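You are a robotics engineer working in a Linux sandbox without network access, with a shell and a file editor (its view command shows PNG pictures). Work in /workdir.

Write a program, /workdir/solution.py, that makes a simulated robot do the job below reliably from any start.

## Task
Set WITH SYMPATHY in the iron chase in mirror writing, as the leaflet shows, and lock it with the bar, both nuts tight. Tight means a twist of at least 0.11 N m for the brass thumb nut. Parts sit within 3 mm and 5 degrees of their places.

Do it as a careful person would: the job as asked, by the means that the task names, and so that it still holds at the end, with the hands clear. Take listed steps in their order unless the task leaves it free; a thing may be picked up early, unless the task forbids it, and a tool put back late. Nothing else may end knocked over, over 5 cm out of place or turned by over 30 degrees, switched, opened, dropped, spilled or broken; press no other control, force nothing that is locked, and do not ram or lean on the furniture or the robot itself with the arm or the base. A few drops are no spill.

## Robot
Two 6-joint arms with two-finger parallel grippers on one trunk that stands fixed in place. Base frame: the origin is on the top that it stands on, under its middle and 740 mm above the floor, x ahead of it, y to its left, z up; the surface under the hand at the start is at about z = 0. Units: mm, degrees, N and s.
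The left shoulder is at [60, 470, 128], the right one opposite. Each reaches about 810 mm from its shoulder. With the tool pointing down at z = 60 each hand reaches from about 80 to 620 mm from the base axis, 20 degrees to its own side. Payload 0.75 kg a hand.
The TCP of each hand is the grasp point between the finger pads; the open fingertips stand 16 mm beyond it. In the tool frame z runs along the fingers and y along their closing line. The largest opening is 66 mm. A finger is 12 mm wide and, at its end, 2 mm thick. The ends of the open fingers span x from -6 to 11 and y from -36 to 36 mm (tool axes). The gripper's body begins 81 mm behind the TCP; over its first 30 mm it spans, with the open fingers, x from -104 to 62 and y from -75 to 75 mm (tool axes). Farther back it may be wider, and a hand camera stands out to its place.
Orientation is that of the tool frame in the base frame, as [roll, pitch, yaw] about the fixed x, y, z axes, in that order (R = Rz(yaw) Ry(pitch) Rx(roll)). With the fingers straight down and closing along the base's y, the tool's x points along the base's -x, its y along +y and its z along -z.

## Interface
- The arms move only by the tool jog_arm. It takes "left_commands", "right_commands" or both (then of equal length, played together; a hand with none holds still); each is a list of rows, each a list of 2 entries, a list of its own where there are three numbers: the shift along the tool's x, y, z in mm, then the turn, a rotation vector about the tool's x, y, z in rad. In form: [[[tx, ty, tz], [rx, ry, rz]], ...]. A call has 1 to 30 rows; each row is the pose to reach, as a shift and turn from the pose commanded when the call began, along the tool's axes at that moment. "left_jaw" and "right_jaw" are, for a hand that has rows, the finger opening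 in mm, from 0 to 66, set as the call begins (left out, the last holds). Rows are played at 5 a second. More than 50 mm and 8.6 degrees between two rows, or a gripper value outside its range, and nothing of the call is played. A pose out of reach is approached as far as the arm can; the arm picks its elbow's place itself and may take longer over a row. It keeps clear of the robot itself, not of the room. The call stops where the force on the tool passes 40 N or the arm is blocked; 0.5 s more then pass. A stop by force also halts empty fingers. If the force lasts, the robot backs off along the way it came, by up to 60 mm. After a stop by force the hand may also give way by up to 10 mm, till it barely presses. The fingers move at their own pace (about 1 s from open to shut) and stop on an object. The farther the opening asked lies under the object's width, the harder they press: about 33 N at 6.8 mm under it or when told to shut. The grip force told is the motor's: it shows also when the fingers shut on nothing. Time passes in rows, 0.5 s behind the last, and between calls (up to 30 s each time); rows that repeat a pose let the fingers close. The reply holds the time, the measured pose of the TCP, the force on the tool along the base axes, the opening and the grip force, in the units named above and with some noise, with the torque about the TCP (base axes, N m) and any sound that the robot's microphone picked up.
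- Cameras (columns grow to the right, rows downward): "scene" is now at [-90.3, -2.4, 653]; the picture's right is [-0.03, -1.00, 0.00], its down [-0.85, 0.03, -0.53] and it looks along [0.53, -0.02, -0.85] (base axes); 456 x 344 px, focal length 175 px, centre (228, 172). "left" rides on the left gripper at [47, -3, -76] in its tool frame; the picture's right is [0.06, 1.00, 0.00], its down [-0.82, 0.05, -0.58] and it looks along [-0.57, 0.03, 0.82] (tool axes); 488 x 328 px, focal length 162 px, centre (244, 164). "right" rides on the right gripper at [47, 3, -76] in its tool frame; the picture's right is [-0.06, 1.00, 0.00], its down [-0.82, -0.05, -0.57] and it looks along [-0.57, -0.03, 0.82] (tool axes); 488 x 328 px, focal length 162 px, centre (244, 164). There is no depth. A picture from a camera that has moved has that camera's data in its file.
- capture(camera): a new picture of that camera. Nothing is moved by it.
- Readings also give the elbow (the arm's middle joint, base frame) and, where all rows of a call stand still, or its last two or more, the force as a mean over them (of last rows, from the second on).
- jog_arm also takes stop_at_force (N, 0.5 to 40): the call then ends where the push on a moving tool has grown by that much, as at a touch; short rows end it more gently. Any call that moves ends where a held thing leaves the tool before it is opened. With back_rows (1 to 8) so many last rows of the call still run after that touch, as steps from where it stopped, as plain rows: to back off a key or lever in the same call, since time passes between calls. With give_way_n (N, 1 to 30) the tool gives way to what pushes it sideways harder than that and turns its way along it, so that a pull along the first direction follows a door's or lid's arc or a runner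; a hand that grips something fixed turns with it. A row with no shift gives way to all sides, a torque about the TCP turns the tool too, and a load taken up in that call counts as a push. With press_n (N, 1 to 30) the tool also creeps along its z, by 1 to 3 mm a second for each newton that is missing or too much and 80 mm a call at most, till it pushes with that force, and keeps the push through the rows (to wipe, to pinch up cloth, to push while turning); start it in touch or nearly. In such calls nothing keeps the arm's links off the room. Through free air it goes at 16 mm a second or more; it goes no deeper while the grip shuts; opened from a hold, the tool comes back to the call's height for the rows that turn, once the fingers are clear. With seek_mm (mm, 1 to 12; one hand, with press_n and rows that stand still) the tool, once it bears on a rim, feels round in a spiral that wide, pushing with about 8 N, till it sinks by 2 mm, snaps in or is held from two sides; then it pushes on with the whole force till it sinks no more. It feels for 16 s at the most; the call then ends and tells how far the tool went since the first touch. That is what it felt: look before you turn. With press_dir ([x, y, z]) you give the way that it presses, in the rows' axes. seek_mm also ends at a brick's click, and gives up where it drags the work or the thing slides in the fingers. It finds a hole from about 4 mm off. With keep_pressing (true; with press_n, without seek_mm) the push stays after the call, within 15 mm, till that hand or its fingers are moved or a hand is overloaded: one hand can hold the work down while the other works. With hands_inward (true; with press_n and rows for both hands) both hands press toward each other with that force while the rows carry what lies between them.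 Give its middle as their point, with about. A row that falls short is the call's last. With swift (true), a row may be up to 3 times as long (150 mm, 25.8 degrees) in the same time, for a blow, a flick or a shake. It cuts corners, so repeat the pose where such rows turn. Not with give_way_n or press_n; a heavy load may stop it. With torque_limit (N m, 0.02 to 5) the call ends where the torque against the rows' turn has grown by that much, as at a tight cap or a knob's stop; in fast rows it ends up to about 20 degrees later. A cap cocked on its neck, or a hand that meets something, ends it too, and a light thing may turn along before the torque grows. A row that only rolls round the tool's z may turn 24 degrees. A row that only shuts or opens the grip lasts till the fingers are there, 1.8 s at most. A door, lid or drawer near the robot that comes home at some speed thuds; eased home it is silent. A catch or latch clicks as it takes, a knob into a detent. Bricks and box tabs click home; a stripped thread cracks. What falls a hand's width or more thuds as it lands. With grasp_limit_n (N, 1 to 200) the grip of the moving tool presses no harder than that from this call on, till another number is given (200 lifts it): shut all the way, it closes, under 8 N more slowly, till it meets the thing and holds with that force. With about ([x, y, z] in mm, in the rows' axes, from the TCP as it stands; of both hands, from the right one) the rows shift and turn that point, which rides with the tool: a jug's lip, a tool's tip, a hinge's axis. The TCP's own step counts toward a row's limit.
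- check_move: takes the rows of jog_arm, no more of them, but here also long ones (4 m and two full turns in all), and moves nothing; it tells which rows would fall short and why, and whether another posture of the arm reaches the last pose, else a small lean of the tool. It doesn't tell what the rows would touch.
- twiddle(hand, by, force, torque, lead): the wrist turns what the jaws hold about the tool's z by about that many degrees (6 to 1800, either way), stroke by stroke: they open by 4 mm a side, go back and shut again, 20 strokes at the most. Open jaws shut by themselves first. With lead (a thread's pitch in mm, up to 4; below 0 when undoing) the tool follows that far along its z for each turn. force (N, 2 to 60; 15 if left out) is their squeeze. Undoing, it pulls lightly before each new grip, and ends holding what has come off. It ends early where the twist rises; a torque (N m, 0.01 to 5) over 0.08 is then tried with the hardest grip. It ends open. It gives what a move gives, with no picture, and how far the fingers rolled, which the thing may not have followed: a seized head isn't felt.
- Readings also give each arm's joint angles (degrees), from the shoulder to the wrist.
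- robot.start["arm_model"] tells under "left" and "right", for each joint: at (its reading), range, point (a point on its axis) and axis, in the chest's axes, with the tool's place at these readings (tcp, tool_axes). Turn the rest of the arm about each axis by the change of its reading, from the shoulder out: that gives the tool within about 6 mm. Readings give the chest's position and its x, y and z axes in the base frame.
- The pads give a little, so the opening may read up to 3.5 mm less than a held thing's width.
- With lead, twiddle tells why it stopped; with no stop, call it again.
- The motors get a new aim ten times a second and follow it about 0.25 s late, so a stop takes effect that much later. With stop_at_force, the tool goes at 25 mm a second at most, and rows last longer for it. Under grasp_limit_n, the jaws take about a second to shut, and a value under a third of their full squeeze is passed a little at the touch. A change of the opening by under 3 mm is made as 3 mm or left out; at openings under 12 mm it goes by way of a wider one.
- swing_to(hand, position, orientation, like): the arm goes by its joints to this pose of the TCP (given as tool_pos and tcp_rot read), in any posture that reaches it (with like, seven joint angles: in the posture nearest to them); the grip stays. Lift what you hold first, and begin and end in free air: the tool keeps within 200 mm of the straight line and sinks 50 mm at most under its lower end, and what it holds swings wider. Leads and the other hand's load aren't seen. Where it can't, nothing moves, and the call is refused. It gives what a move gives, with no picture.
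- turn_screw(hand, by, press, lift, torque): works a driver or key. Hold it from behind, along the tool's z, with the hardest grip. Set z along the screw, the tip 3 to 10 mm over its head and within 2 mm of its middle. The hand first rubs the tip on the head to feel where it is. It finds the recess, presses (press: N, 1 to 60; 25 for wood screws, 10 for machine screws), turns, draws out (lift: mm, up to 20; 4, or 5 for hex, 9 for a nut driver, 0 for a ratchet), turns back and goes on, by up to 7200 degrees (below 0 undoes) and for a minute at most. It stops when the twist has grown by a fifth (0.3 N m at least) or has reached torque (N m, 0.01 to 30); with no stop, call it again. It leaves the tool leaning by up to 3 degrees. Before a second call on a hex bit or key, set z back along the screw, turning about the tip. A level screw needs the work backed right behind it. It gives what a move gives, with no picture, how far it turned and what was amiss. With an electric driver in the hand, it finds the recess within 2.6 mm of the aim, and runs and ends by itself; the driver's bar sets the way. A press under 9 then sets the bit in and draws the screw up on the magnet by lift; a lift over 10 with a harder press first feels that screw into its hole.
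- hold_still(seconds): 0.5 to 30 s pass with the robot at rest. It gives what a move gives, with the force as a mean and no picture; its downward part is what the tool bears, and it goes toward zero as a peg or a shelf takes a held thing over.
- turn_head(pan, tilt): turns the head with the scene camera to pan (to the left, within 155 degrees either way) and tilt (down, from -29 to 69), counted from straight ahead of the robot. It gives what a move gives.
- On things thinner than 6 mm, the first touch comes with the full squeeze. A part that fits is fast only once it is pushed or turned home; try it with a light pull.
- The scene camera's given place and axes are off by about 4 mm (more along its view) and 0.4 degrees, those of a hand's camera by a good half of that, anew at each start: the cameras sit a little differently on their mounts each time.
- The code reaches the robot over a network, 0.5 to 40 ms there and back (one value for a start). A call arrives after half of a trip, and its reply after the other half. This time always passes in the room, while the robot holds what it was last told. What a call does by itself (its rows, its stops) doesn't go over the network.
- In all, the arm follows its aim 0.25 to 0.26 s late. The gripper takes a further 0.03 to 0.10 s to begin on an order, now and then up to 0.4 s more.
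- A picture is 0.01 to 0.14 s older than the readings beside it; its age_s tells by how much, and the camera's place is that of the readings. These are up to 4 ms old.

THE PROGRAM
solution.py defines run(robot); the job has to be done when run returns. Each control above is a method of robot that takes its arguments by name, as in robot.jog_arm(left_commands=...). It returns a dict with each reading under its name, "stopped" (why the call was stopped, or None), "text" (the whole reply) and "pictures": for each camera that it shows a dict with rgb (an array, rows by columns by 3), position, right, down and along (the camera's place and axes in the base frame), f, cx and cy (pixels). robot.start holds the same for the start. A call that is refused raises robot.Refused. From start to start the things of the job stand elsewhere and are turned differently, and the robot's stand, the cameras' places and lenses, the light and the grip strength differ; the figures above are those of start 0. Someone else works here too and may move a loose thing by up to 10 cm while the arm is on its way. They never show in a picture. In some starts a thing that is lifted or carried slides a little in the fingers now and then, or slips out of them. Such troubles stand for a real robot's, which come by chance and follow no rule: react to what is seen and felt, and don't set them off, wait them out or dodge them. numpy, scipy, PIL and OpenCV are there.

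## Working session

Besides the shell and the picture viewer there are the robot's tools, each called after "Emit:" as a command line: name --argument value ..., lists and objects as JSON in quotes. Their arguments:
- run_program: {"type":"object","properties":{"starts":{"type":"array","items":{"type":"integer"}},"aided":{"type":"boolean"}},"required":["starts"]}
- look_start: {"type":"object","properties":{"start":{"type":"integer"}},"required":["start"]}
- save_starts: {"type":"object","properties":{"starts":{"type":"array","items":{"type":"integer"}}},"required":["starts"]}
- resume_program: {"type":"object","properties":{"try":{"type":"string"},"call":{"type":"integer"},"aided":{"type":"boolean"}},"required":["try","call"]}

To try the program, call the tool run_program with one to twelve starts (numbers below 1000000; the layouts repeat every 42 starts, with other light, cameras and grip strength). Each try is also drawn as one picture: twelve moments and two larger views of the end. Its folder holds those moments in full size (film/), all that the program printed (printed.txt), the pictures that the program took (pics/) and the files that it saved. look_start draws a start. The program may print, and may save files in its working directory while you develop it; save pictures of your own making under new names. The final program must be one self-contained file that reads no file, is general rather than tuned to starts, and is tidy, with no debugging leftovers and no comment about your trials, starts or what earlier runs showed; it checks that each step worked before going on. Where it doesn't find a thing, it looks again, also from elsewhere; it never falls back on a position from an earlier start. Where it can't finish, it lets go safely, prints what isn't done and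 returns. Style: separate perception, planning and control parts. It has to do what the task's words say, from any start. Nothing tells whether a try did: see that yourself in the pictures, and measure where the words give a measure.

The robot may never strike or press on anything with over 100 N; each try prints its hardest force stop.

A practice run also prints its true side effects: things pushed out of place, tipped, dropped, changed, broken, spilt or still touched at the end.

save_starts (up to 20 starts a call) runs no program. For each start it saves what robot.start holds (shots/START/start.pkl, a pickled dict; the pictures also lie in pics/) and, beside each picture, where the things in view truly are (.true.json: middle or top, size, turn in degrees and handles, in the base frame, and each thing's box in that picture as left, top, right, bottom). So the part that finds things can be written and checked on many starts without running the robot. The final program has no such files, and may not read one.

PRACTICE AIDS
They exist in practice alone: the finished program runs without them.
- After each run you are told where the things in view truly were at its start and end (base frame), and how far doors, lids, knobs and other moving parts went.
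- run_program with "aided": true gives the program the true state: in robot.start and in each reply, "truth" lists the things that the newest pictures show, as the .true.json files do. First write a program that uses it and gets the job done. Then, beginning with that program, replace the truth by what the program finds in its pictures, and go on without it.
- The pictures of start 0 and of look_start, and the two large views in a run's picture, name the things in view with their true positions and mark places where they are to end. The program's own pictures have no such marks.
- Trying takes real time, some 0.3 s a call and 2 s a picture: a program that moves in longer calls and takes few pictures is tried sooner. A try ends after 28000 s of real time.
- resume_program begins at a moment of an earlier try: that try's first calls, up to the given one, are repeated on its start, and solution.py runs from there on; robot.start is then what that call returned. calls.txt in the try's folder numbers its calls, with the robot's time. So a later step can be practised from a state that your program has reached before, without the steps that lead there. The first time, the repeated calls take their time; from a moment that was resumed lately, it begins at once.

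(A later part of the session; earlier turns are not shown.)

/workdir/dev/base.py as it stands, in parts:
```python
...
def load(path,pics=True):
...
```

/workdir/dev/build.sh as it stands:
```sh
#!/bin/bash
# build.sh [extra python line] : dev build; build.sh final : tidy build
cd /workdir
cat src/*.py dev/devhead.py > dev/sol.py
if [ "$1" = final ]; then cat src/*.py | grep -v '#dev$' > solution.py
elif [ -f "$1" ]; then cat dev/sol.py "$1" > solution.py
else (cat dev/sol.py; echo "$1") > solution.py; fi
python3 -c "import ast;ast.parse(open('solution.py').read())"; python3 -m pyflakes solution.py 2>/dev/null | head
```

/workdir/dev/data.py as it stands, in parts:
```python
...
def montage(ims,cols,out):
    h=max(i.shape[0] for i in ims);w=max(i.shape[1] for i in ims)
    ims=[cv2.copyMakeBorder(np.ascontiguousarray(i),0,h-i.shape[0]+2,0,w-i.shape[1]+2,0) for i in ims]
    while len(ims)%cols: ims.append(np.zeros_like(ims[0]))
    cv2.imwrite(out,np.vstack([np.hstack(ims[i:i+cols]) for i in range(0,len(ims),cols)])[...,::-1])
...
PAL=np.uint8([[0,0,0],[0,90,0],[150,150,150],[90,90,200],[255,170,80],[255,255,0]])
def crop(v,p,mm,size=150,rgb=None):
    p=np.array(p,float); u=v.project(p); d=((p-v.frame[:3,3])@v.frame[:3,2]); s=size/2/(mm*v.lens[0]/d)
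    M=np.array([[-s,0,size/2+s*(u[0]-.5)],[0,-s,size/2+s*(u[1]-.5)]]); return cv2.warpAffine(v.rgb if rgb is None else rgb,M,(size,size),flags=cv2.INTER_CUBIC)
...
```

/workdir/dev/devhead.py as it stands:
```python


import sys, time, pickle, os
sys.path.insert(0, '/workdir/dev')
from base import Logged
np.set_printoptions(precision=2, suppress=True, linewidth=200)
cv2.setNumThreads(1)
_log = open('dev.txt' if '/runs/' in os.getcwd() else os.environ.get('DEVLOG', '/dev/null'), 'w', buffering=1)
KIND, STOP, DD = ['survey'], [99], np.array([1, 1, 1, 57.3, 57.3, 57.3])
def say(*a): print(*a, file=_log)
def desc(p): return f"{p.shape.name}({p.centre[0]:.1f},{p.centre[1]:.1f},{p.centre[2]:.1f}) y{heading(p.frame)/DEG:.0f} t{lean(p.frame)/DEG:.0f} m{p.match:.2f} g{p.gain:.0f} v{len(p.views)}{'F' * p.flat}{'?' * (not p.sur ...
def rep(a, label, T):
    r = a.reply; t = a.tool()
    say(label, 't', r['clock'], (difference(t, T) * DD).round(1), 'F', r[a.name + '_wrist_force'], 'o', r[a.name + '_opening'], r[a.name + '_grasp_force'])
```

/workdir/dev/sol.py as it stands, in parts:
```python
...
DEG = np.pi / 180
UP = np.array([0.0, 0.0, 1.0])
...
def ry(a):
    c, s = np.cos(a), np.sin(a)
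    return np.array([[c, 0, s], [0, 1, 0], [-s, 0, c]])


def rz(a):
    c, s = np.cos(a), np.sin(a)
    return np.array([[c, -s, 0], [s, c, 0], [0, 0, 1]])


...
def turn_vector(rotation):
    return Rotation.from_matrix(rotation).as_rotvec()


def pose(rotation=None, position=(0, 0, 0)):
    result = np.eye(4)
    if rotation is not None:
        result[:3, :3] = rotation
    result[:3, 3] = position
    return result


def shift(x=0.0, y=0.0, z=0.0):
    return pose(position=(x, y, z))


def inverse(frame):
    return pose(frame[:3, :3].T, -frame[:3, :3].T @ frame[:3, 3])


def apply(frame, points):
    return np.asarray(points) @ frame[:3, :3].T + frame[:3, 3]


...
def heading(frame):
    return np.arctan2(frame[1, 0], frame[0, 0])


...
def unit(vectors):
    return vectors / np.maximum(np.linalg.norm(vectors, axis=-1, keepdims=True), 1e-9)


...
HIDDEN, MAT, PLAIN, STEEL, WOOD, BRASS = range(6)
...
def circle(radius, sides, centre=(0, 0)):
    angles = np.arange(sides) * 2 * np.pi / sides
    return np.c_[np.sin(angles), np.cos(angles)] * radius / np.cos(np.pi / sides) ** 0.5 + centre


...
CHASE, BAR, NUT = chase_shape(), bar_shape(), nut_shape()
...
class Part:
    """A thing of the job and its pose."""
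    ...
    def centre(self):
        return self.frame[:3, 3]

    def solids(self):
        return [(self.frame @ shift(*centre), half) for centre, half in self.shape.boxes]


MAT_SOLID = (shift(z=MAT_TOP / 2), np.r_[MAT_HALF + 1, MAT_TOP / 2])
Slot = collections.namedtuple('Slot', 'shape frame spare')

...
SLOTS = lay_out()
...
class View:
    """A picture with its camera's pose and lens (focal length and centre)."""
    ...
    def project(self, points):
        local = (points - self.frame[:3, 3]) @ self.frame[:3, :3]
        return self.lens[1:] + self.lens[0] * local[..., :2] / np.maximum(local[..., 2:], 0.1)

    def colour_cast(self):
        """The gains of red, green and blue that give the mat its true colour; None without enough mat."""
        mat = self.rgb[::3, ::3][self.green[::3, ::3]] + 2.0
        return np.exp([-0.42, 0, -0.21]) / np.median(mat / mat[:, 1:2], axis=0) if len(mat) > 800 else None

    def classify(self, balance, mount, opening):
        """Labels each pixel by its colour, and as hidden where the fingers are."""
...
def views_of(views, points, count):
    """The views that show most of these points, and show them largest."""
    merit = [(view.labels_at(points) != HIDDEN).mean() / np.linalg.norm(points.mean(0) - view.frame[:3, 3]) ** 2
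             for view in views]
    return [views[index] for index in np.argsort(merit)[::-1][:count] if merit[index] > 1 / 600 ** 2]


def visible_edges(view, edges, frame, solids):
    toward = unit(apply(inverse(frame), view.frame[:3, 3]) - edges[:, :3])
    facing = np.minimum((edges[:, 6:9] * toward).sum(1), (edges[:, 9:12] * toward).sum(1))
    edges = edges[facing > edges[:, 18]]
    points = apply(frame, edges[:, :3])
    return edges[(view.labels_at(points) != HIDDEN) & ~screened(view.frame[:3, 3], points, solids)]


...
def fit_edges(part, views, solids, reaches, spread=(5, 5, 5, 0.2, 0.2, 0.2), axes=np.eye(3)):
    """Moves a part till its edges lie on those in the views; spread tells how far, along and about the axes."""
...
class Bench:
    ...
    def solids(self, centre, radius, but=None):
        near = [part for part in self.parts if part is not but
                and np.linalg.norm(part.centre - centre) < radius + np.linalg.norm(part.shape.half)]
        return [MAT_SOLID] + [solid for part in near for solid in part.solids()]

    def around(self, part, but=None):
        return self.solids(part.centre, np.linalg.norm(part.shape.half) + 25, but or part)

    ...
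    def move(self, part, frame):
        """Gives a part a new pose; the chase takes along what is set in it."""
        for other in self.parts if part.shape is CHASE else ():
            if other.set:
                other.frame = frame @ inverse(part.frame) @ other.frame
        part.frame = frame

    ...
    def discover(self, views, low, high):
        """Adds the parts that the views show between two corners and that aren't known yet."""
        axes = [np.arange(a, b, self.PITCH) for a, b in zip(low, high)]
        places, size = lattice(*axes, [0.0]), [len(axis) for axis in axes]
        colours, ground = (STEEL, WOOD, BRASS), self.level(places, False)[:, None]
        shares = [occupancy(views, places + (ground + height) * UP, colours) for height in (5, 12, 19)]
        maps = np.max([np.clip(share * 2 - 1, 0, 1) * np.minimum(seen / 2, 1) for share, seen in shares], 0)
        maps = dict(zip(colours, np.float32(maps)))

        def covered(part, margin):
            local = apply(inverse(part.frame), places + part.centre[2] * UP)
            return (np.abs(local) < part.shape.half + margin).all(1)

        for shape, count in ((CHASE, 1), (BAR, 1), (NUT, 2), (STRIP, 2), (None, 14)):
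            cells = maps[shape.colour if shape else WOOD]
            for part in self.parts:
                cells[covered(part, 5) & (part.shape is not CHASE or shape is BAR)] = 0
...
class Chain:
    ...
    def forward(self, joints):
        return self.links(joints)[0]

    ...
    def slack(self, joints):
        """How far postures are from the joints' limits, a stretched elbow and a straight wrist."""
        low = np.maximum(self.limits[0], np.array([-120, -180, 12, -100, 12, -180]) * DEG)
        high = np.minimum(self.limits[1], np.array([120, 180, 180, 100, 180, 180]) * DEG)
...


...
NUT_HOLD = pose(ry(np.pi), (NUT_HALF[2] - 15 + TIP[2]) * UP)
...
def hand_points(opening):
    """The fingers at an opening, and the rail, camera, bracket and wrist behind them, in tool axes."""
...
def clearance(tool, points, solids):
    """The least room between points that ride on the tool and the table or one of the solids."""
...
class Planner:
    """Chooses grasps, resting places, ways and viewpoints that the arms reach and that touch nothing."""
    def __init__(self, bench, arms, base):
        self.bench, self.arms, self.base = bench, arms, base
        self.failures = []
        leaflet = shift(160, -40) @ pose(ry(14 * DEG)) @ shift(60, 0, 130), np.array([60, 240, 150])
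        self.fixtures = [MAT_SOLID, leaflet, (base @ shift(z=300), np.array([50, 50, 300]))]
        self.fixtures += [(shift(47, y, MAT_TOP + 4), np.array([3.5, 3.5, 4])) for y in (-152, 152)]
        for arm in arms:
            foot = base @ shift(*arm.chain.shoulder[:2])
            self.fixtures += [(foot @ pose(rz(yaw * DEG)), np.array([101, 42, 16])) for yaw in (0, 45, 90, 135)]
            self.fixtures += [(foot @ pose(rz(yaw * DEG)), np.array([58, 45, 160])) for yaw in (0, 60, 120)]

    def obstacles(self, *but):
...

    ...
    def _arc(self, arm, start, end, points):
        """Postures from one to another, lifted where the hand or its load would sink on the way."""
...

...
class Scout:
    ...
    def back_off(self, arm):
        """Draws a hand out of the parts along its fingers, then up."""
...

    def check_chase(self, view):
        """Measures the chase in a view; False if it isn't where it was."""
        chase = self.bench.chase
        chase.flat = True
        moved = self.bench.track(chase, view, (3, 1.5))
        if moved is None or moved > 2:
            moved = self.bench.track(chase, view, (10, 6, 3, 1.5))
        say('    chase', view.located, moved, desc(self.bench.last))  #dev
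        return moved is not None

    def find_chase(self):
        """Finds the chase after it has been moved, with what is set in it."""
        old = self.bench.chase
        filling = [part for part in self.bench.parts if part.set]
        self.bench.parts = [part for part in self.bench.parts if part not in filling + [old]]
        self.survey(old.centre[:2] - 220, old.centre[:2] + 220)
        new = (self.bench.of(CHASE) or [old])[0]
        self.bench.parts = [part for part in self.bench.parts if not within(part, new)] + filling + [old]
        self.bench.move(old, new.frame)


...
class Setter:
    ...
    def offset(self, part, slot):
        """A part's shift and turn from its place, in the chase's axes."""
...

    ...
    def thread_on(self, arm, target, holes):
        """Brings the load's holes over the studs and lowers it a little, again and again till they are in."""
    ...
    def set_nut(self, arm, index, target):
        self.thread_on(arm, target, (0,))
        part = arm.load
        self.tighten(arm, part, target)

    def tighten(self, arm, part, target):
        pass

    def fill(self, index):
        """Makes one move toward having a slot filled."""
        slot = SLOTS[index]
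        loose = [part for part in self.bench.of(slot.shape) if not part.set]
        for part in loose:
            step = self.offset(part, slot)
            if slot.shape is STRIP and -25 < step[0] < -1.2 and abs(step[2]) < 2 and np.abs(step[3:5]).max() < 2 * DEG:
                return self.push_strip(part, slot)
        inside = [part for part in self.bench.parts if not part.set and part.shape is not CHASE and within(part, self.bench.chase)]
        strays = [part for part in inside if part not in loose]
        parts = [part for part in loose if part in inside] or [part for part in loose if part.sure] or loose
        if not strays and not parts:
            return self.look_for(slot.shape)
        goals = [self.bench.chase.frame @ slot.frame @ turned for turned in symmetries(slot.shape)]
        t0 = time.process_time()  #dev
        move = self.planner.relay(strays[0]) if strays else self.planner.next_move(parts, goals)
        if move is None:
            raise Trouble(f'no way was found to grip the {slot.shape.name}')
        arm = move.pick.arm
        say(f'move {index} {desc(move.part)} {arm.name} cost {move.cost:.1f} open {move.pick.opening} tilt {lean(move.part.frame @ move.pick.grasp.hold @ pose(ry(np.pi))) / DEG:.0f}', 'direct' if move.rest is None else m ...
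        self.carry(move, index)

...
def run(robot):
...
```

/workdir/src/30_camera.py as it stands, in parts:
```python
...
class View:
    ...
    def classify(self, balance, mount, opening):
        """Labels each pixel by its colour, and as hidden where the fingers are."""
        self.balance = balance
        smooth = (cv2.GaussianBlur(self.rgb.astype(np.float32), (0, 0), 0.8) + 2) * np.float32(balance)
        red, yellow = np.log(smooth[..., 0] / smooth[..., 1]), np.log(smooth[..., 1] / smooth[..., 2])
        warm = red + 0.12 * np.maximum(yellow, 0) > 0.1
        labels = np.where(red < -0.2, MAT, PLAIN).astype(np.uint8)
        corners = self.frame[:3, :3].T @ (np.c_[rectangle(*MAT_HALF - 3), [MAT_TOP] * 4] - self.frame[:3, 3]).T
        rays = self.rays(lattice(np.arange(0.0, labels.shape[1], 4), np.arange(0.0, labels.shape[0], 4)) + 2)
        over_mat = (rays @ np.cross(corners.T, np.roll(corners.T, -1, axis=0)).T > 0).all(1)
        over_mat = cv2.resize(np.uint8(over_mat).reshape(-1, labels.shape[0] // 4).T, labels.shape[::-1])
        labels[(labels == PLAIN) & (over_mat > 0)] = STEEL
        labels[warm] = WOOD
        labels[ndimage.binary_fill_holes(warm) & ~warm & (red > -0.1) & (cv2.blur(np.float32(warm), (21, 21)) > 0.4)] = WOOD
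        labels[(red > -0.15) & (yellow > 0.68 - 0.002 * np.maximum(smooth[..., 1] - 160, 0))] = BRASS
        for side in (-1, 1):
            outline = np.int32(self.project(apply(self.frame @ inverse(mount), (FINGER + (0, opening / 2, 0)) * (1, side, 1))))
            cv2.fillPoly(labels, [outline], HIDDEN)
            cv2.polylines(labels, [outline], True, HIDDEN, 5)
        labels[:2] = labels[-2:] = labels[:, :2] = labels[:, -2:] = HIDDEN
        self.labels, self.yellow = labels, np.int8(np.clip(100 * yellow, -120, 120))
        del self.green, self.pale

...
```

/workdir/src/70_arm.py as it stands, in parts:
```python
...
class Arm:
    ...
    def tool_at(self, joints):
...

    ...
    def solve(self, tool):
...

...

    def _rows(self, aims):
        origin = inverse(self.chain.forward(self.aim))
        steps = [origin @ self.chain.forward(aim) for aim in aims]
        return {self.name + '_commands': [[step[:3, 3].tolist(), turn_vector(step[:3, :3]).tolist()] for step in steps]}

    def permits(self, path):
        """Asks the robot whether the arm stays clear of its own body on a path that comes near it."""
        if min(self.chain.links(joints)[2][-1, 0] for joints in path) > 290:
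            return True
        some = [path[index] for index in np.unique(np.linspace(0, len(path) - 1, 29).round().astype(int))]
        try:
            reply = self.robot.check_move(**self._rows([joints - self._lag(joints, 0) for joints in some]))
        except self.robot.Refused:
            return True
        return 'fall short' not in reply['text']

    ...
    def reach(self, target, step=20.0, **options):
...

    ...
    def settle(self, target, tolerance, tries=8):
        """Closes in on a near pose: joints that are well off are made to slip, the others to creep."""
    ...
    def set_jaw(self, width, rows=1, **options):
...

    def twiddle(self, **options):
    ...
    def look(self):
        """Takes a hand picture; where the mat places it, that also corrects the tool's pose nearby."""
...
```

```bash
cd /workdir; grep -v seed runs/018*/dev.txt | cut -c1-170
```

```text
  view left [-16.1  311.81 135.21] True 1 [ 0.26  0.15 -0.21  0.13  0.15 -0.15]
  view left [ 29.58 400.34 133.79] True 2 [-0.24 -0.17 -0.71  0.04  0.04 -0.02]
  view left [-58.5  331.8  136.87] True 3 [0.32 0.46 0.15 0.08 0.12 0.05]
  view left [ 57.28 269.34 134.84] True 4 [-0.58  0.83 -0.38 -0.03  0.07  0.02]
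  view right [ -18.53 -303.26  133.29] True 1 [-0.49 -0.43 -0.68  0.08  0.08 -0.32]
  view right [  29.46 -400.01  135.72] True 2 [-0.11  0.38 -0.26  0.11 -0.21  0.  ]
  view right [ -58.95 -331.02  135.37] True 3 [ 0.25 -0.02  0.02 -0.13  0.02 -0.02]
  view right [  59.4  -271.56  135.21] True 4 [-0.73 -0.64 -0.35 -0.01  0.24 -0.02]
  view right [ -68.42 -115.11  119.07] True 5 [ 0.06 -0.23 -0.38 -0.    0.02 -0.01]
  view right [-121.41 -167.71  121.59] True 6 [ 0.13  0.43  0.39  0.   -0.05 -0.02]
  view right [-174.68 -376.15  119.58] True 7 [-0.12  0.4   0.06  0.1   0.08  0.03]
  view right [-174.39 -430.61  120.72] True 8 [-0.19 -0.42  0.3  -0.04 -0.12 -0.01]
  view failed no free way for the right arm
  view failed no free way for the right arm
  view left [-117.8   299.01  119.49] True 5 [ 0.45 -0.33  0.43  0.04  0.05 -0.04]
  view left [-121.36  195.74  119.89] True 6 [-0.88  1.03 -0.16 -0.17  0.11  0.08]
  view left [-121.65   39.98  119.92] True 7 [-0.12  0.14 -0.41 -0.    0.03  0.03]
  view left [-120.9   -12.12  118.35] True 8 [ 0.01 -0.37  0.03  0.07  0.11  0.03]
  view left [ 35.1 -13.5 118.8] True 9 [-0.76  0.37 -0.49 -0.05 -0.08  0.07]
  view left [  32.97 -117.81  119.49] True 10 [-0.25 -0.25 -0.22 -0.02  0.03  0.02]
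  view left [138.08 351.16 122.66] True 11 [-0.82  0.03  0.69 -0.19 -0.09  0.04]
  view left [-169.83  456.45  122.5 ] True 12 [ 0.71  0.45  0.04 -0.08  0.18 -0.11]
  view left [139.46 404.37 117.02] True 13 [ 0.01 -0.04  0.24 -0.17 -0.05  0.01]
  view left [ 87.28 140.45 121.26] True 14 [-0.84 -0.23  0.46 -0.01 -0.33 -0.01]
  view left [ 88.65  90.85 120.19] True 15 [-0.7  -0.27  0.38 -0.01 -0.22  0.  ]
  view left [141.47 -11.15 118.19] True 16 [-0.21 -0.53  0.29  0.03 -0.17 -0.03]
  view left [  27.57 -271.78   80.68] True 17 [ 0.57 -0.03 -0.1   0.19 -0.28  0.22]
  view right [ 124.14 -300.44   80.4 ] True 9 [-0.31  0.69  1.13  0.08 -0.17 -0.19]
  view right [  77.78 -348.34   78.15] True 10 [-0.43  0.65  0.2   0.04 -0.08 -0.14]
study T(79.0,-289.8,22.5) y-8 t0 m0.84 g162 v7F?
   -> T(78.7,-289.6,22.5) y-8 t0 m0.82 g232 v8F T(78.7,-289.6,22.5) y-8 t0 m0.82 g232 v8F
  view right [  77.89 -378.85   78.25] True 11 [-0.29  0.72  0.2   0.17  0.05 -0.16]
  view right [  78.65 -329.49   78.57] True 12 [ 0.5   0.61 -0.07 -0.14  0.11 -0.02]
  view right [ 124.79 -254.5    76.12] True 13 [-0.24 -0.32  0.23  0.2  -0.08 -0.05]
study Y(129.9,-320.9,22.5) y16 t0 m0.82 g123 v7F?
   -> Y(129.8,-320.6,22.5) y16 t0 m0.81 g201 v8F Y(129.8,-320.6,22.5) y16 t0 m0.81 g202 v8F
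  view left [99.39 12.08 79.56] True 18 [-0.19  0.24 -0.26  0.03 -0.04 -0.02]
  view left [98.14 61.6  79.7 ] True 19 [ 0.3  -0.47  0.24 -0.07  0.2   0.03]
  view left [97.   37.6  78.64] True 20 [-0.43 -0.18  0.07 -0.04 -0.23  0.09]
study butterfly(201.3,15.3,50.3) y-83 t79 m0.47 g13 v7?
   -> butterfly(202.2,15.4,50.3) y-84 t80 m0.42 g7 v8? butterfly(205.5,17.2,48.0) y87 t136 m0.29 g-27 v8?
  view left [ 111.56 -172.97   78.07] True 21 [-0.35  0.41 -0.17  0.07 -0.19 -0.02]
  view right [ 135.03 -223.26   79.21] True 14 [-1.47  0.64 -0.18  0.17  0.04  0.01]
study butterfly(195.8,-107.2,40.8) y91 t169 m0.38 g-3 v7?
   -> butterfly(196.1,-107.7,39.4) y-89 t169 m0.33 g-15 v7? butterfly(196.1,-112.4,43.9) y89 t100 m0.40 g1 v7?
  view right [  92.45 -192.9    77.85] True 15 [-1.08  1.05 -0.43  0.21  0.06  0.12]
  view right [  95.33 -168.92   79.98] True 16 [-0.88 -0.68  0.06 -0.17 -0.08  0.01]
  view left [ 117.84 -195.21   78.44] True 22 [ 0.18 -0.28  0.07  0.16  0.03  0.1 ]
study butterfly(196.8,-137.4,46.3) y92 t81 m0.45 g17 v7?
   -> butterfly(197.6,-137.2,46.3) y-83 t83 m0.37 g-10 v8? None
bench 
    chase(-42.4,0.2,20.3) y0 t0 m0.93 g567 v7F 
    bar(72.0,0.2,18.5) y-0 t0 m0.86 g238 v7F 
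    nut(130.8,-120.0,21.5) y-1 t0 m0.89 g107 v7F 
    strip(74.8,328.0,17.4) y161 t0 m0.89 g225 v7F 
    strip(36.9,-390.0,17.4) y177 t0 m0.92 g249 v7F 
    H(-25.1,215.1,22.5) y14 t0 m0.83 g213 v7F 
    Y(-70.8,-313.9,22.5) y6 t0 m0.89 g130 v4F 
    T(-94.8,201.2,22.5) y13 t0 m0.84 g189 v7F 
    S(-134.8,172.5,22.5) y-15 t0 m0.74 g171 v7F 
    A(-93.8,425.2,11.5) y-172 t0 m0.88 g240 v7F 
    P(-128.9,-386.0,22.5) y124 t0 m0.78 g159 v5F 
    H(-168.0,-25.6,11.5) y38 t0 m0.82 g227 v7F 
    W(-94.9,289.2,22.5) y-91 t0 m0.86 g279 v7F 
    butterfly(-161.9,-270.7,11.5) y94 t0 m0.89 g277 v6F 
    M(36.0,134.0,22.5) y-52 t0 m0.78 g259 v7F 
    butterfly(-149.6,418.3,11.5) y-4 t0 m0.91 g232 v6F 
    I(19.1,-212.7,22.5) y70 t0 m0.90 g185 v7F 
    T(78.7,-289.6,22.5) y-8 t0 m0.82 g232 v8F 
    Y(129.8,-320.6,22.5) y16 t0 m0.81 g202 v8F
move 0 butterfly(-149.6,418.3,11.5) y-4 t0 m0.91 g232 v6F left cost 1.0 open 44 tilt 10 direct cpu 0.5
    pick 0.46030100918210715 butterfly(-149.7,418.7,11.5) y-4 t0 m0.93 g47 v0?
    at t 120.1 [ 0.2 -0.6 -0.1  0.2 -0.4 -0.1] F [0.4, -0.4, 2.1] o 44.1 0.1
    shut t 121.4 [-0.1 -0.4 -0.9  0.1 -0.4 -0.1] F [0.4, 0.5, 6.4] o 28.9 29.1
    held m0.84 n85 [ 0.28 -0.06  0.22 -0.05 -0.28  0.07] 28.9
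    chase True 1.4592791655675863 chase(-42.3,-0.5,20.3) y0 t0 m0.72 g15 v0?
    low t 130.0 [-1.5  0.2  0.1 -0.2 -0.1 -0. ] F [0.4, -1.3, 1.9] o 28.9 28.7
    slide t 131.1 [-1.5  3.1  0.2  0.3  0.  -0.2] F [-4.8, 5.5, 0.5] o 28.9 29.0
    slide t 132.3 [-1.4  0.4  0.3  0.6  0.1 -0.1] F [-5.8, 7.9, 1.3] o 28.9 28.8
    chase True 1.3512779512544115 chase(-42.4,0.4,20.3) y0 t0 m0.75 g20 v0?
    rest butterfly(-5.1,-63.5,28.8) y-90 t0 m0.90 g47 v1F [ 0.52  0.36 -0.42 -0.63 -0.13 -0.15]
HOME 0 butterfly [-0.46  0.28 -0.    0.   -0.   -0.01] t 136.1 cpu 17
move 1 W(-94.9,289.2,22.5) y-91 t0 m0.86 g279 v7F left cost 0.4 open 44 tilt 0 direct cpu 0.1
    pick 0.08533958137692686 W(-94.9,289.2,22.5) y-91 t0 m0.88 g56 v0?
    at t 142.5 [ 0.5 -0.4  0.9  0.1 -0.3  0. ] F [0.1, -0.1, 1.3] o 44.1 0.0
    shut t 144.9 [ 0.7  0.4  0.4 -0.1 -0.1 -0.2] F [0.1, 0.4, 0.5] o 28.9 28.9
    held m0.73 n96 [ 0.14  0.05 -0.02 -0.    0.17  0.08] 28.9
    chase True 1.4501841164590243 chase(-42.0,-0.0,20.3) y1 t0 m0.81 g24 v0?
    low t 152.9 [ 0.3  0.2  0.4  0.1 -0.   0.2] F [-0.3, -0.9, 0.8] o 28.9 28.9
    slide t 154.1 [-1.2  4.5 -0.7  0.2  0.5  0. ] F [-4.8, 4.6, 1.0] o 28.9 29.0
    slide t 155.2 [-1.3 -0.3 -0.8  0.4  0.3 -0.2] F [-4.1, 4.5, -0.1] o 28.9 28.9
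    chase True 1.2428522383329015 chase(-42.1,0.0,20.3) y0 t0 m0.74 g19 v0?
    rest W(-5.0,-27.0,28.8) y-89 t0 m0.82 g49 v1F [ 0.43  0.28  0.77 -0.4  -0.27  0.22]
HOME 1 W [-0.62  0.46 -0.   -0.   -0.    0.59] t 159.0 cpu 17
move 2 I(19.1,-212.7,22.5) y70 t0 m0.90 g185 v7F left cost 1.9 open 44 tilt 20 direct cpu 0.0
    pick 0.14192961054803638 I(19.0,-212.8,22.5) y70 t0 m0.90 g28 v0?
    at t 166.6 [ 1.1  0.9 -0.6  0.2  0.1  0. ] F [-5.1, 6.9, -0.6] o 44.1 0.1
    shut t 170.0 [-0.4  0.4 -0.4  0.2  0.  -0.1] F [1.7, -2.8, -0.3] o 28.9 28.8
    held m0.74 n35 [-0.81  0.   -0.16 -0.    1.19  0.02] 28.9
    chase True 0.6113443522942306 chase(-42.6,0.1,20.3) y-0 t0 m0.85 g56 v0?
    low t 177.3 [-0.6  0.4  1.2  0.   0.1 -0.2] F [-0.7, 0.4, 1.2] o 28.9 28.8
    slide t 178.5 [-0.6  4.3  1.8  0.1  0.2 -0.5] F [-3.3, 3.3, -1.1] o 28.9 29.0
    slide t 179.6 [-0.5  1.   1.3  0.5  0.2 -0.1] F [-7.7, 9.3, 4.7] o 28.9 29.2
    chase True 0.27080497396696235 chase(-42.7,0.1,20.3) y-0 t0 m0.83 g49 v0?
    rest I(-5.4,-5.8,28.8) y90 t0 m0.79 g22 v1F [ 0.06  0.25 -1.24 -0.53 -0.22  0.3 ]
HOME 2 I [-0.39  1.43 -0.    0.01  0.    0.31] t 183.9 cpu 18
```

```bash
cd /workdir; grep seed runs/018*/dev.txt | grep -E "nut|chase|bar" | cut -c1-150; cat > dev/replay.py <<'E'
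import sys,glob; sys.path.insert(0,'/workdir/dev')
from data import *
import sol
class End(Exception): pass
class Replay:
    class Refused(Exception): pass
    def __init__(s,d,stop=None):
        s.L=[e for e in load(d) if not e[0].startswith('note')]; s.start=s.L[0][2]; s.i=1; s.stop=stop
    def note(s,*a,**k): pass
    def __getattr__(s,name):
        def f(**k):
            if name=='check_move' and (s.i>=len(s.L) or not s.L[s.i][0].endswith('check_move')): return {'text':'ok'}
            while name!='check_move' and s.i<len(s.L) and s.L[s.i][0].endswith('check_move'): s.i+=1
            if s.i>=len(s.L) or (s.stop and s.i>=s.stop): raise End()
            n,_,r=s.L[s.i]; s.i+=1
            if n=='refused:'+name: raise s.Refused(r)
            if n!=name: raise End(f'diverged at {s.i}: {n} vs {name}')
            return r
        return f
def rundir(n,st=None): return sorted(glob.glob(f'/workdir/runs/{int(n):03d}_start{"*" if st is None else st}'))[0]
def views(d):
    L=load(d); V=[]; i=0
    for n,k,r in L:
        if not n.startswith('note'): i+=1
        if isinstance(r,dict) and 'clock' in r: clock=r['clock']
        if n=='capture': last=r['pictures'].get(k['camera'])
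        if n=='note:view':
            v=View(last['rgb'],k['frame'],k['lens']); v.__dict__.update({a:b for a,b in k.items() if a not in('frame','lens')}); v.call=i-1; v.clock=clock; V.append(v)
    cast={h:np.median([c for c in (v.colour_cast() for v in V if v.hand==h) if c is not None] or [np.ones(3)],0) for h in ('left','right')}
    for v in V: v.classify(cast[v.hand],v.mount,v.opening)
    return V
def pic(v,parts=(),s=2,labels=False,solids=[]):
    im=cv2.resize(PAL[v.labels] if labels else np.uint8(255*(v.rgb/255.)**.75),None,fx=s,fy=s,interpolation=cv2.INTER_CUBIC)
    for p in parts:
        for q in np.int32((v.project(apply(p.frame,visible_edges(v,p.shape.edges,p.frame,solids+(p.solids() if len(p.shape.boxes)>1 else []))[:,:3]))*s-.5)*8): cv2.circle(im,tuple(map(int,q)),8,(255,0,0),-1,cv2.LINE_AA,3)
    return im[::-1,::-1]
if __name__=='__main__':
    # replay.py run start t0 t1 [out] : pictures between two clock times
    V=[v for v in views(rundir(sys.argv[1],sys.argv[2])) if float(sys.argv[3])<=v.clock<=float(sys.argv[4])]
    print([(v.clock,v.kind,v.call) for v in V]); s=float(sys.argv[5]) if len(sys.argv)>5 else 1
    montage([pic(v,s=s) for v in V[:6]],2 if s>1 or len(V)<5 else 3,'/workdir/tmp/o.png')
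E
python3 - <<'E'
import sys; sys.path.insert(0,'/workdir/dev')
from replay import *
V=views(rundir(18)); H=[v for v in V if v.kind in('held','rest')]
ch=Part(CHASE,pose(None,(-42.4,.2,20.3)))
N=views_of([v for v in V if v.kind=='survey'],np.array([[-43.8,272.3,22.]]),4)
montage([pic(v,[ch],1.3) for v in (H[0],H[5])]+[np.hstack([crop(v,(-43.8,272.3,22),40,150,c) for v in N]) for c in (None,)]+[np.hstack([crop(v,(-43.8,272.3,22),40,150,PAL[v.labels]) for v in N])],2,'/workdir/tmp/o.png')
E
```

```text
   seed chase [-41.   0.  23.] chase(-42.4,0.2,20.3) y0 t0 m0.93 g567 v7F
   seed bar [71.  0. 23.] bar(72.0,0.2,18.5) y-0 t0 m0.86 g238 v7F
   seed nut [ 131. -120.   23.] nut(130.8,-120.0,21.5) y-1 t0 m0.89 g107 v7F
```

View /workdir/tmp/o.png

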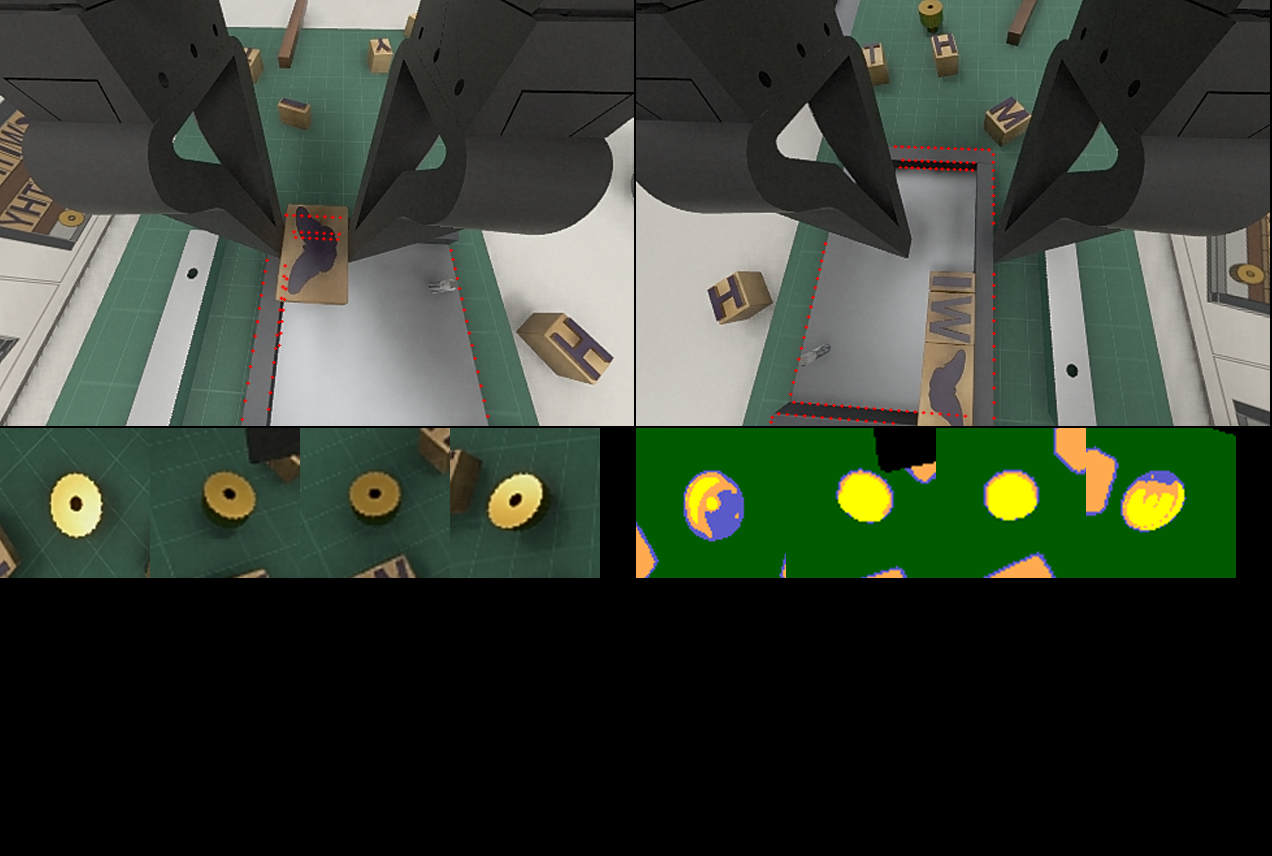

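```bash
cd /workdir; cat > tmp/r1.py <<'E'
import sys; sys.path.insert(0,'/workdir/dev')
from replay import *
r=Replay(rundir(18)); sol.Logged=lambda x:x
orig=sol.Planner.route
def route(self,arm,start,goal,*a,**k):
    p=orig(self,arm,start,goal,*a,**k)
    if p is None and not np.allclose(start,getattr(self,'_s',0)) and r.i>30:
        self._s=start; print('fail',r.i,arm.name,start/DEG,arm.solve(goal)/DEG,goal[:3,3])
        path=self._arc(arm,start,arm.solve(goal),hand_points(66))
        for q in path: print('  ',q/DEG,round(arm.chain.slack(q)/DEG,1),round(clearance(arm.tool_at(q),hand_points(66),self.obstacles()),1))
    return p
sol.Planner.route=route
r.stop=85
try: sol.run(r)
except End as e: print(e)
for n,k,x in r.L[:90]:
    if 'check' in n and 'short' in str(x): print(n,(x['text'] if isinstance(x,dict) else x)[:250])
E
python3 tmp/r1.py | cut -c1-260 | head -50
```

```text
fail 49 right [ 58.52 -14.36 124.72  -1.02  70.38  56.43] [  23.17   32.66   69.9    -0.83   78.32 -158.81] [ 139. -428.  120.]
   [ 56.75 -12.01 121.98  -1.01  70.78  45.67] 44.8 109.0
   [ 54.99  -9.66 119.24  -1.    71.17  34.91] 47.6 113.3
   [ 53.22  -7.31 116.5   -0.99  71.57  24.14] 50.3 117.0
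   [ 51.45  -4.96 113.76  -0.98  71.97  13.38] 53.1 120.2
   [ 49.68  -2.61 111.02  -0.97  72.36   2.62] 53.6 122.9
   [ 47.92  -0.26 108.27  -0.96  72.76  -8.14] 53.2 125.2
   [ 46.15   2.1  105.53  -0.95  73.16 -18.9 ] 52.8 126.9
   [ 44.38   4.45 102.79  -0.94  73.55 -29.66] 52.4 128.1
   [ 42.62   6.8  100.05  -0.93  73.95 -40.43] 52.0 128.8
   [ 40.85   9.15  97.31  -0.92  74.35 -51.19] 51.7 128.9
   [ 39.08  11.5   94.57  -0.92  74.75 -61.95] 51.3 128.6
   [ 37.31  13.85  91.83  -0.91  75.14 -72.71] 50.9 127.8
   [ 35.55  16.2   89.09  -0.9   75.54 -83.47] 50.5 126.5
   [ 33.78  18.55  86.34  -0.89  75.94 -94.24] 50.1 124.7
   [  32.01   20.9    83.6    -0.88   76.33 -105.  ] 49.7 122.4
   [  30.24   23.26   80.86   -0.87   76.73 -115.76] 49.3 119.6
   [  28.48   25.61   78.12   -0.86   77.13 -126.52] 48.5 116.4
   [  26.71   27.96   75.38   -0.85   77.53 -137.28] 37.7 112.7
   [  24.94   30.31   72.64   -0.84   77.92 -148.05] 27.0 108.5
   [  23.17   32.66   69.9    -0.83   78.32 -158.81] 16.2 103.9

check_move right hand would fall short: row 20 (row 20: joint 6 at its end (1 is at the shoulder); short by 1.0 mm and 26.0 degrees; another posture of the arm reaches the last pose)
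check_move right hand would fall short: row 22, 23 (row 22: joint 6 at its end (1 is at the shoulder); short by 1.0 mm and 26.0 degrees; another posture of the arm reaches the last pose)
check_move right hand would fall short: row 17, 18, 19, 20, 21 (row 17: joint 6 at its end (1 is at the shoulder); short by 1.0 mm and 32.0 degrees; another posture of the arm reaches the last pose)
check_move right hand would fall short: row 21 (row 21: joint 6 at its end (1 is at the shoulder); short by 2.0 mm and 25.0 degrees; another posture of the arm reaches the last pose)
check_move right hand would fall short: row 16, 17, 18, 19, 20 (row 16: joint 6 at its end (1 is at the shoulder); short by 1.0 mm and 33.0 degrees; another posture of the arm reaches the last pose)
check_move right hand would fall short: row 23 (row 23: joint 6 at its end (1 is at the shoulder); short by 2.0 mm and 37.0 degrees; another posture of the arm reaches the last pose)
check_move right hand would fall short: row 26 (row 26: joint 6 at its end (1 is at the shoulder); short by 4.0 mm and 37.0 degrees; another posture of the arm reaches the last pose)
check_move right hand would fall short: row 19, 20, 21, 22, 23, 24 (row 19: joint 6 at its end (1 is at the shoulder); short by 3.0 mm and 44.0 degrees; another posture of the arm reaches the last pose)
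check_move right hand would fall short: row 23 (row 23: joint 6 at its end (1 is at the shoulder); short by 2.0 mm and 37.0 degrees; another posture of the arm reaches the last pose)
check_move right hand would fall short: row 18, 19, 20, 21, 22, 23 (row 18: joint 6 at its end (1 is at the shoulder); short by 2.0 mm and 44.0 degrees; another posture of the arm reaches the last pose)
```

```bash
cd /workdir; python3 - <<'E'
import sys,glob; sys.path.insert(0,'/workdir/dev')
from base import *
for d in glob.glob('runs/01[08]*'):
  for i,(n,k,r) in enumerate(load(d,False)):
    if n.endswith(('jog_arm','check_move')):
        rows=k.get('left_commands') or k.get('right_commands'); v=np.array([x[1] for x in rows])
        if len(v)>1 and np.linalg.norm(np.diff(v,axis=0),axis=1).max()>3: print(d[5:8],n,len(rows),(r['text'][:60] if 'check' in n else r['stopped']) if isinstance(r,dict) else r[:80],end=' | ')
E
```

```text
010 jog_arm 14 None | 010 jog_arm 14 None | 010 jog_arm 14 None | 010 jog_arm 14 None | 010 jog_arm 14 None | 010 jog_arm 14 None | 010 jog_arm 14 None | 010 jog_arm 14 None | 010 jog_arm 14 None | 010 jog_arm 18 None | 010 jog_arm 15 None | 010 jog_arm 14 None | 010 jog_arm 14 None | 010 jog_arm 14 None | 010 jog_arm 14 None | 010 jog_arm 18 None | 010 jog_arm 15 None | 010 jog_arm 14 None | 010 jog_arm 14 None | 010 jog_arm 14 None | 010 jog_arm 14 None | 018 check_move 20 right hand would fall short: row 20 (row 20: joint 6 at its  | 018 check_move 23 right hand would fall short: row 22, 23 (row 22: joint 6 at  | 018 check_move 21 right hand would fall short: row 17, 18, 19, 20, 21 (row 17: | 018 check_move 21 right hand would fall short: row 21 (row 21: joint 6 at its  | 018 check_move 20 right hand would fall short: row 16, 17, 18, 19, 20 (row 16: | 018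 check_move 23 right hand would fall short: row 23 (row 23: joint 6 at its  | 018 check_move 26 right hand would fall short: row 26 (row 26: joint 6 at its  | 018 check_move 24 right hand would fall short: row 19, 20, 21, 22, 23, 24 (row | 018 check_move 23 right hand would fall short: row 23 (row 23: joint 6 at its  | 018 check_move 23 right hand would fall short: row 18, 19, 20, 21, 22, 23 (row | 018 jog_arm 18 None | 010 jog_arm 14 None | 010 jog_arm 14 None | 
```

```bash
cd /workdir; cat > dev/ed.py <<'E'
def sub(f,a,b):
    import glob
    f=glob.glob(f'/workdir/src/{f}*')[0]; s=open(f).read(); assert s.count(a)==1,(f,s.count(a),a); open(f,'w').write(s.replace(a,b))
def cut(f,a,b,new):
    import glob
    f=glob.glob(f'/workdir/src/{f}*')[0]; s=open(f).read(); assert s.count(a)==1,(f,s.count(a),a); i=s.index(a); j=s.index(b,i+1) if b else len(s); open(f,'w').write(s[:i]+new+s[j:])
E
python3 - <<'E'
import sys; sys.path.insert(0,'/workdir/dev')
from ed import *
cut('70',"    def _rows(","    def permits",'''    def _rows(self, aims):
        """The rows for these aims; their turns run on past half a circle."""
        origin, rows, last = inverse(self.chain.forward(self.aim)), [], np.zeros(3)
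        for aim in aims:
            step = origin @ self.chain.forward(aim)
            vector = turn_vector(step[:3, :3])
            last = min(vector, vector - 2 * np.pi * unit(vector), key=lambda choice: np.linalg.norm(choice - last))
            rows.append([step[:3, 3].tolist(), last.tolist()])
        return {self.name + '_commands': rows}

''')
sub('30',"""        labels[(red > -0.15) & (yellow > 0.68 - 0.002 * np.maximum(smooth[..., 1] - 160, 0))] = BRASS
""","""        labels[(red > -0.15) & (yellow > np.interp(smooth[..., 1], (160, 215, 240), (0.68, 0.55, 0.17)))] = BRASS
""")
sub('20',"Slot = collections","LEAFLET_SOLID = (shift(160, -40) @ pose(ry(14 * DEG)) @ shift(60, 0, 130), np.array([60, 240, 150]))\nSlot = collections")
sub('60',"""        leaflet = shift(160, -40) @ pose(ry(14 * DEG)) @ shift(60, 0, 130), np.array([60, 240, 150])
        self.fixtures = [MAT_SOLID, leaflet,""","""        self.fixtures = [MAT_SOLID, LEAFLET_SOLID,""")
sub('40',"""        maps = dict(zip(colours, np.float32(maps)))
""","""        on_leaflet = (np.abs(apply(inverse(LEAFLET_SOLID[0]), places + 12 * UP)) < LEAFLET_SOLID[1]).all(1)
        maps = dict(zip(colours, np.float32(maps * ~on_leaflet)))
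""")
cut('80',"    def check_chase(","    def find_chase",'''    def check_chase(self, view):
        """Measures the chase in a view; False if it isn't where it was."""
        chase, solids = self.bench.chase, self.bench.around(self.bench.chase)
        fits = [fit_edges(Part(CHASE, chase.frame), [view], solids, reaches, (give, give, 1e-3, 1e-5, 1e-5, give / 120))
                for give, reaches in ((0.15, (2, 1.5)), (2, (4, 2.5, 1.5)), (5, (12, 7, 4, 2.5, 1.5)))]
        best = fits[np.argmax([found.gain - doubt for found, doubt in zip(fits, (0, 5, 10))])]
        say('    chase', view.located, fits.index(best), *[f'{f.gain:.0f}' for f in fits], f'm{best.match:.2f}', best.centre[:2], f'{heading(best.frame) / DEG:.2f}')  #dev
        if best.match > 0.45:
            self.bench.move(chase, best.frame)
        return best.match > 0.45

''')
cut('80',"        self.thread_on(arm, target, (0,))","    def fill(",'''        self.thread_on(arm, target, (0,))
        part, tool = arm.load, inverse(self.bench.chase.frame) @ arm.tool()
        hold = pose(rz(heading(tool) - np.pi)) @ NUT_HOLD
        arm.load = None
        for height in (3.7, 1.7, 0, 0, 0):
            reply = arm.twiddle(by=720, lead=1.0, torque=0.2)
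            say('    twiddle', reply['clock'], reply['stopped'], [l for l in reply['text'].split('\\n') if not l.startswith(('left', 'right', 'clock', 'chest', 'head'))], reply[arm.name + '_torque'], arm.opening)  #dev
            goal = self.bench.chase.frame @ shift(*target[:3, 3] + (height + 2) * UP) @ hold
            rep(arm, '    after', goal)  #dev
            arm.set_jaw(38)
            arm.reach(goal, 4)
            view = arm.look()
            self.scout.check_chase(view)
            part.frame = self.bench.chase.frame @ shift(z=height) @ target
            fit_edges(part, [view], [], (4, 2.5, 1.5), (0.4, 0.4, 3, 0.01, 0.01, 0.01))
            say('    nut', f'm{part.match:.2f}', self.offset(part, SLOTS[index]) * DD)  #dev
            if reply.get('fingers rolled', 720) < 700:
                break
            arm.settle(self.bench.chase.frame @ shift(*target[:3, 3] + (height + 2) * UP) @ hold, 0.6)
        self.scout.back_off(arm)

''')
E
dev/build.sh; python3 dev/e_disc.py 2>&1 | grep -E "^[0-9]" | sed -E 's/\([^)]*\)[^;]*m(0\.[0-9]+)[^;]*/ \1/g' | cut -c1-150
```

```text
0 3.7s 20 min m 0.67 | extra: bar 0.86; nut 0.88; nut 0.78; strip 0.89
3 5.3s 20 min m 0.61 | extra: bar 0.84; nut 0.86; nut 0.86; strip 0.75
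7 7.6s 20 min m 0.73 | extra: bar 0.85; nut 0.91; nut 0.87; strip 0.89
9 4.4s 21 min m 0.53 | extra: bar 0.90; nut 0.87; nut 0.80; strip 0.94; butterfly 0.53
13 6.5s 21 min m 0.49 | extra: bar 0.78; nut 0.83; nut 0.88; strip 0.87; butterfly 0.49
19 6.3s 20 min m 0.42 | extra: bar 0.42; nut 0.87; nut 0.89; strip 0.90
25 3.6s 20 min m 0.50 | extra: bar 0.74; nut 0.82; nut 0.85; strip 0.50
36 4.8s 20 min m 0.65 | extra: bar 0.79; nut 0.90; nut 0.86; strip 0.83; butterfly 0.70
37 4.6s 20 min m 0.74 | extra: bar 0.83; nut 0.86; nut 0.86; strip 0.91
38 3.8s 20 min m 0.55 | extra: bar 0.74; nut 0.85; nut 0.85; strip 0.90
41 5.2s 21 min m 0.35 | extra: bar 0.78; nut 0.85; nut 0.87; strip 0.85; I 0.35
```

```bash
cd /workdir; python3 dev/e_disc.py 9 13 36 41 2>&1 | grep -oE "(butterfly|I)\([^;]*$" | cut -c1-100
```

```text
butterfly(191.1,229.4,40.2) y98 t130 m0.50 g31 v7?
butterfly(194.2,248.6,44.3) y-84 t56 m0.48 g25 v6?
I(-60.8,465.4,5.4) y84 t22 m0.36 g-8 v7?
butterfly(-154.6,-177.3,17.4) y68 t15 m0.64 g94 v5
```

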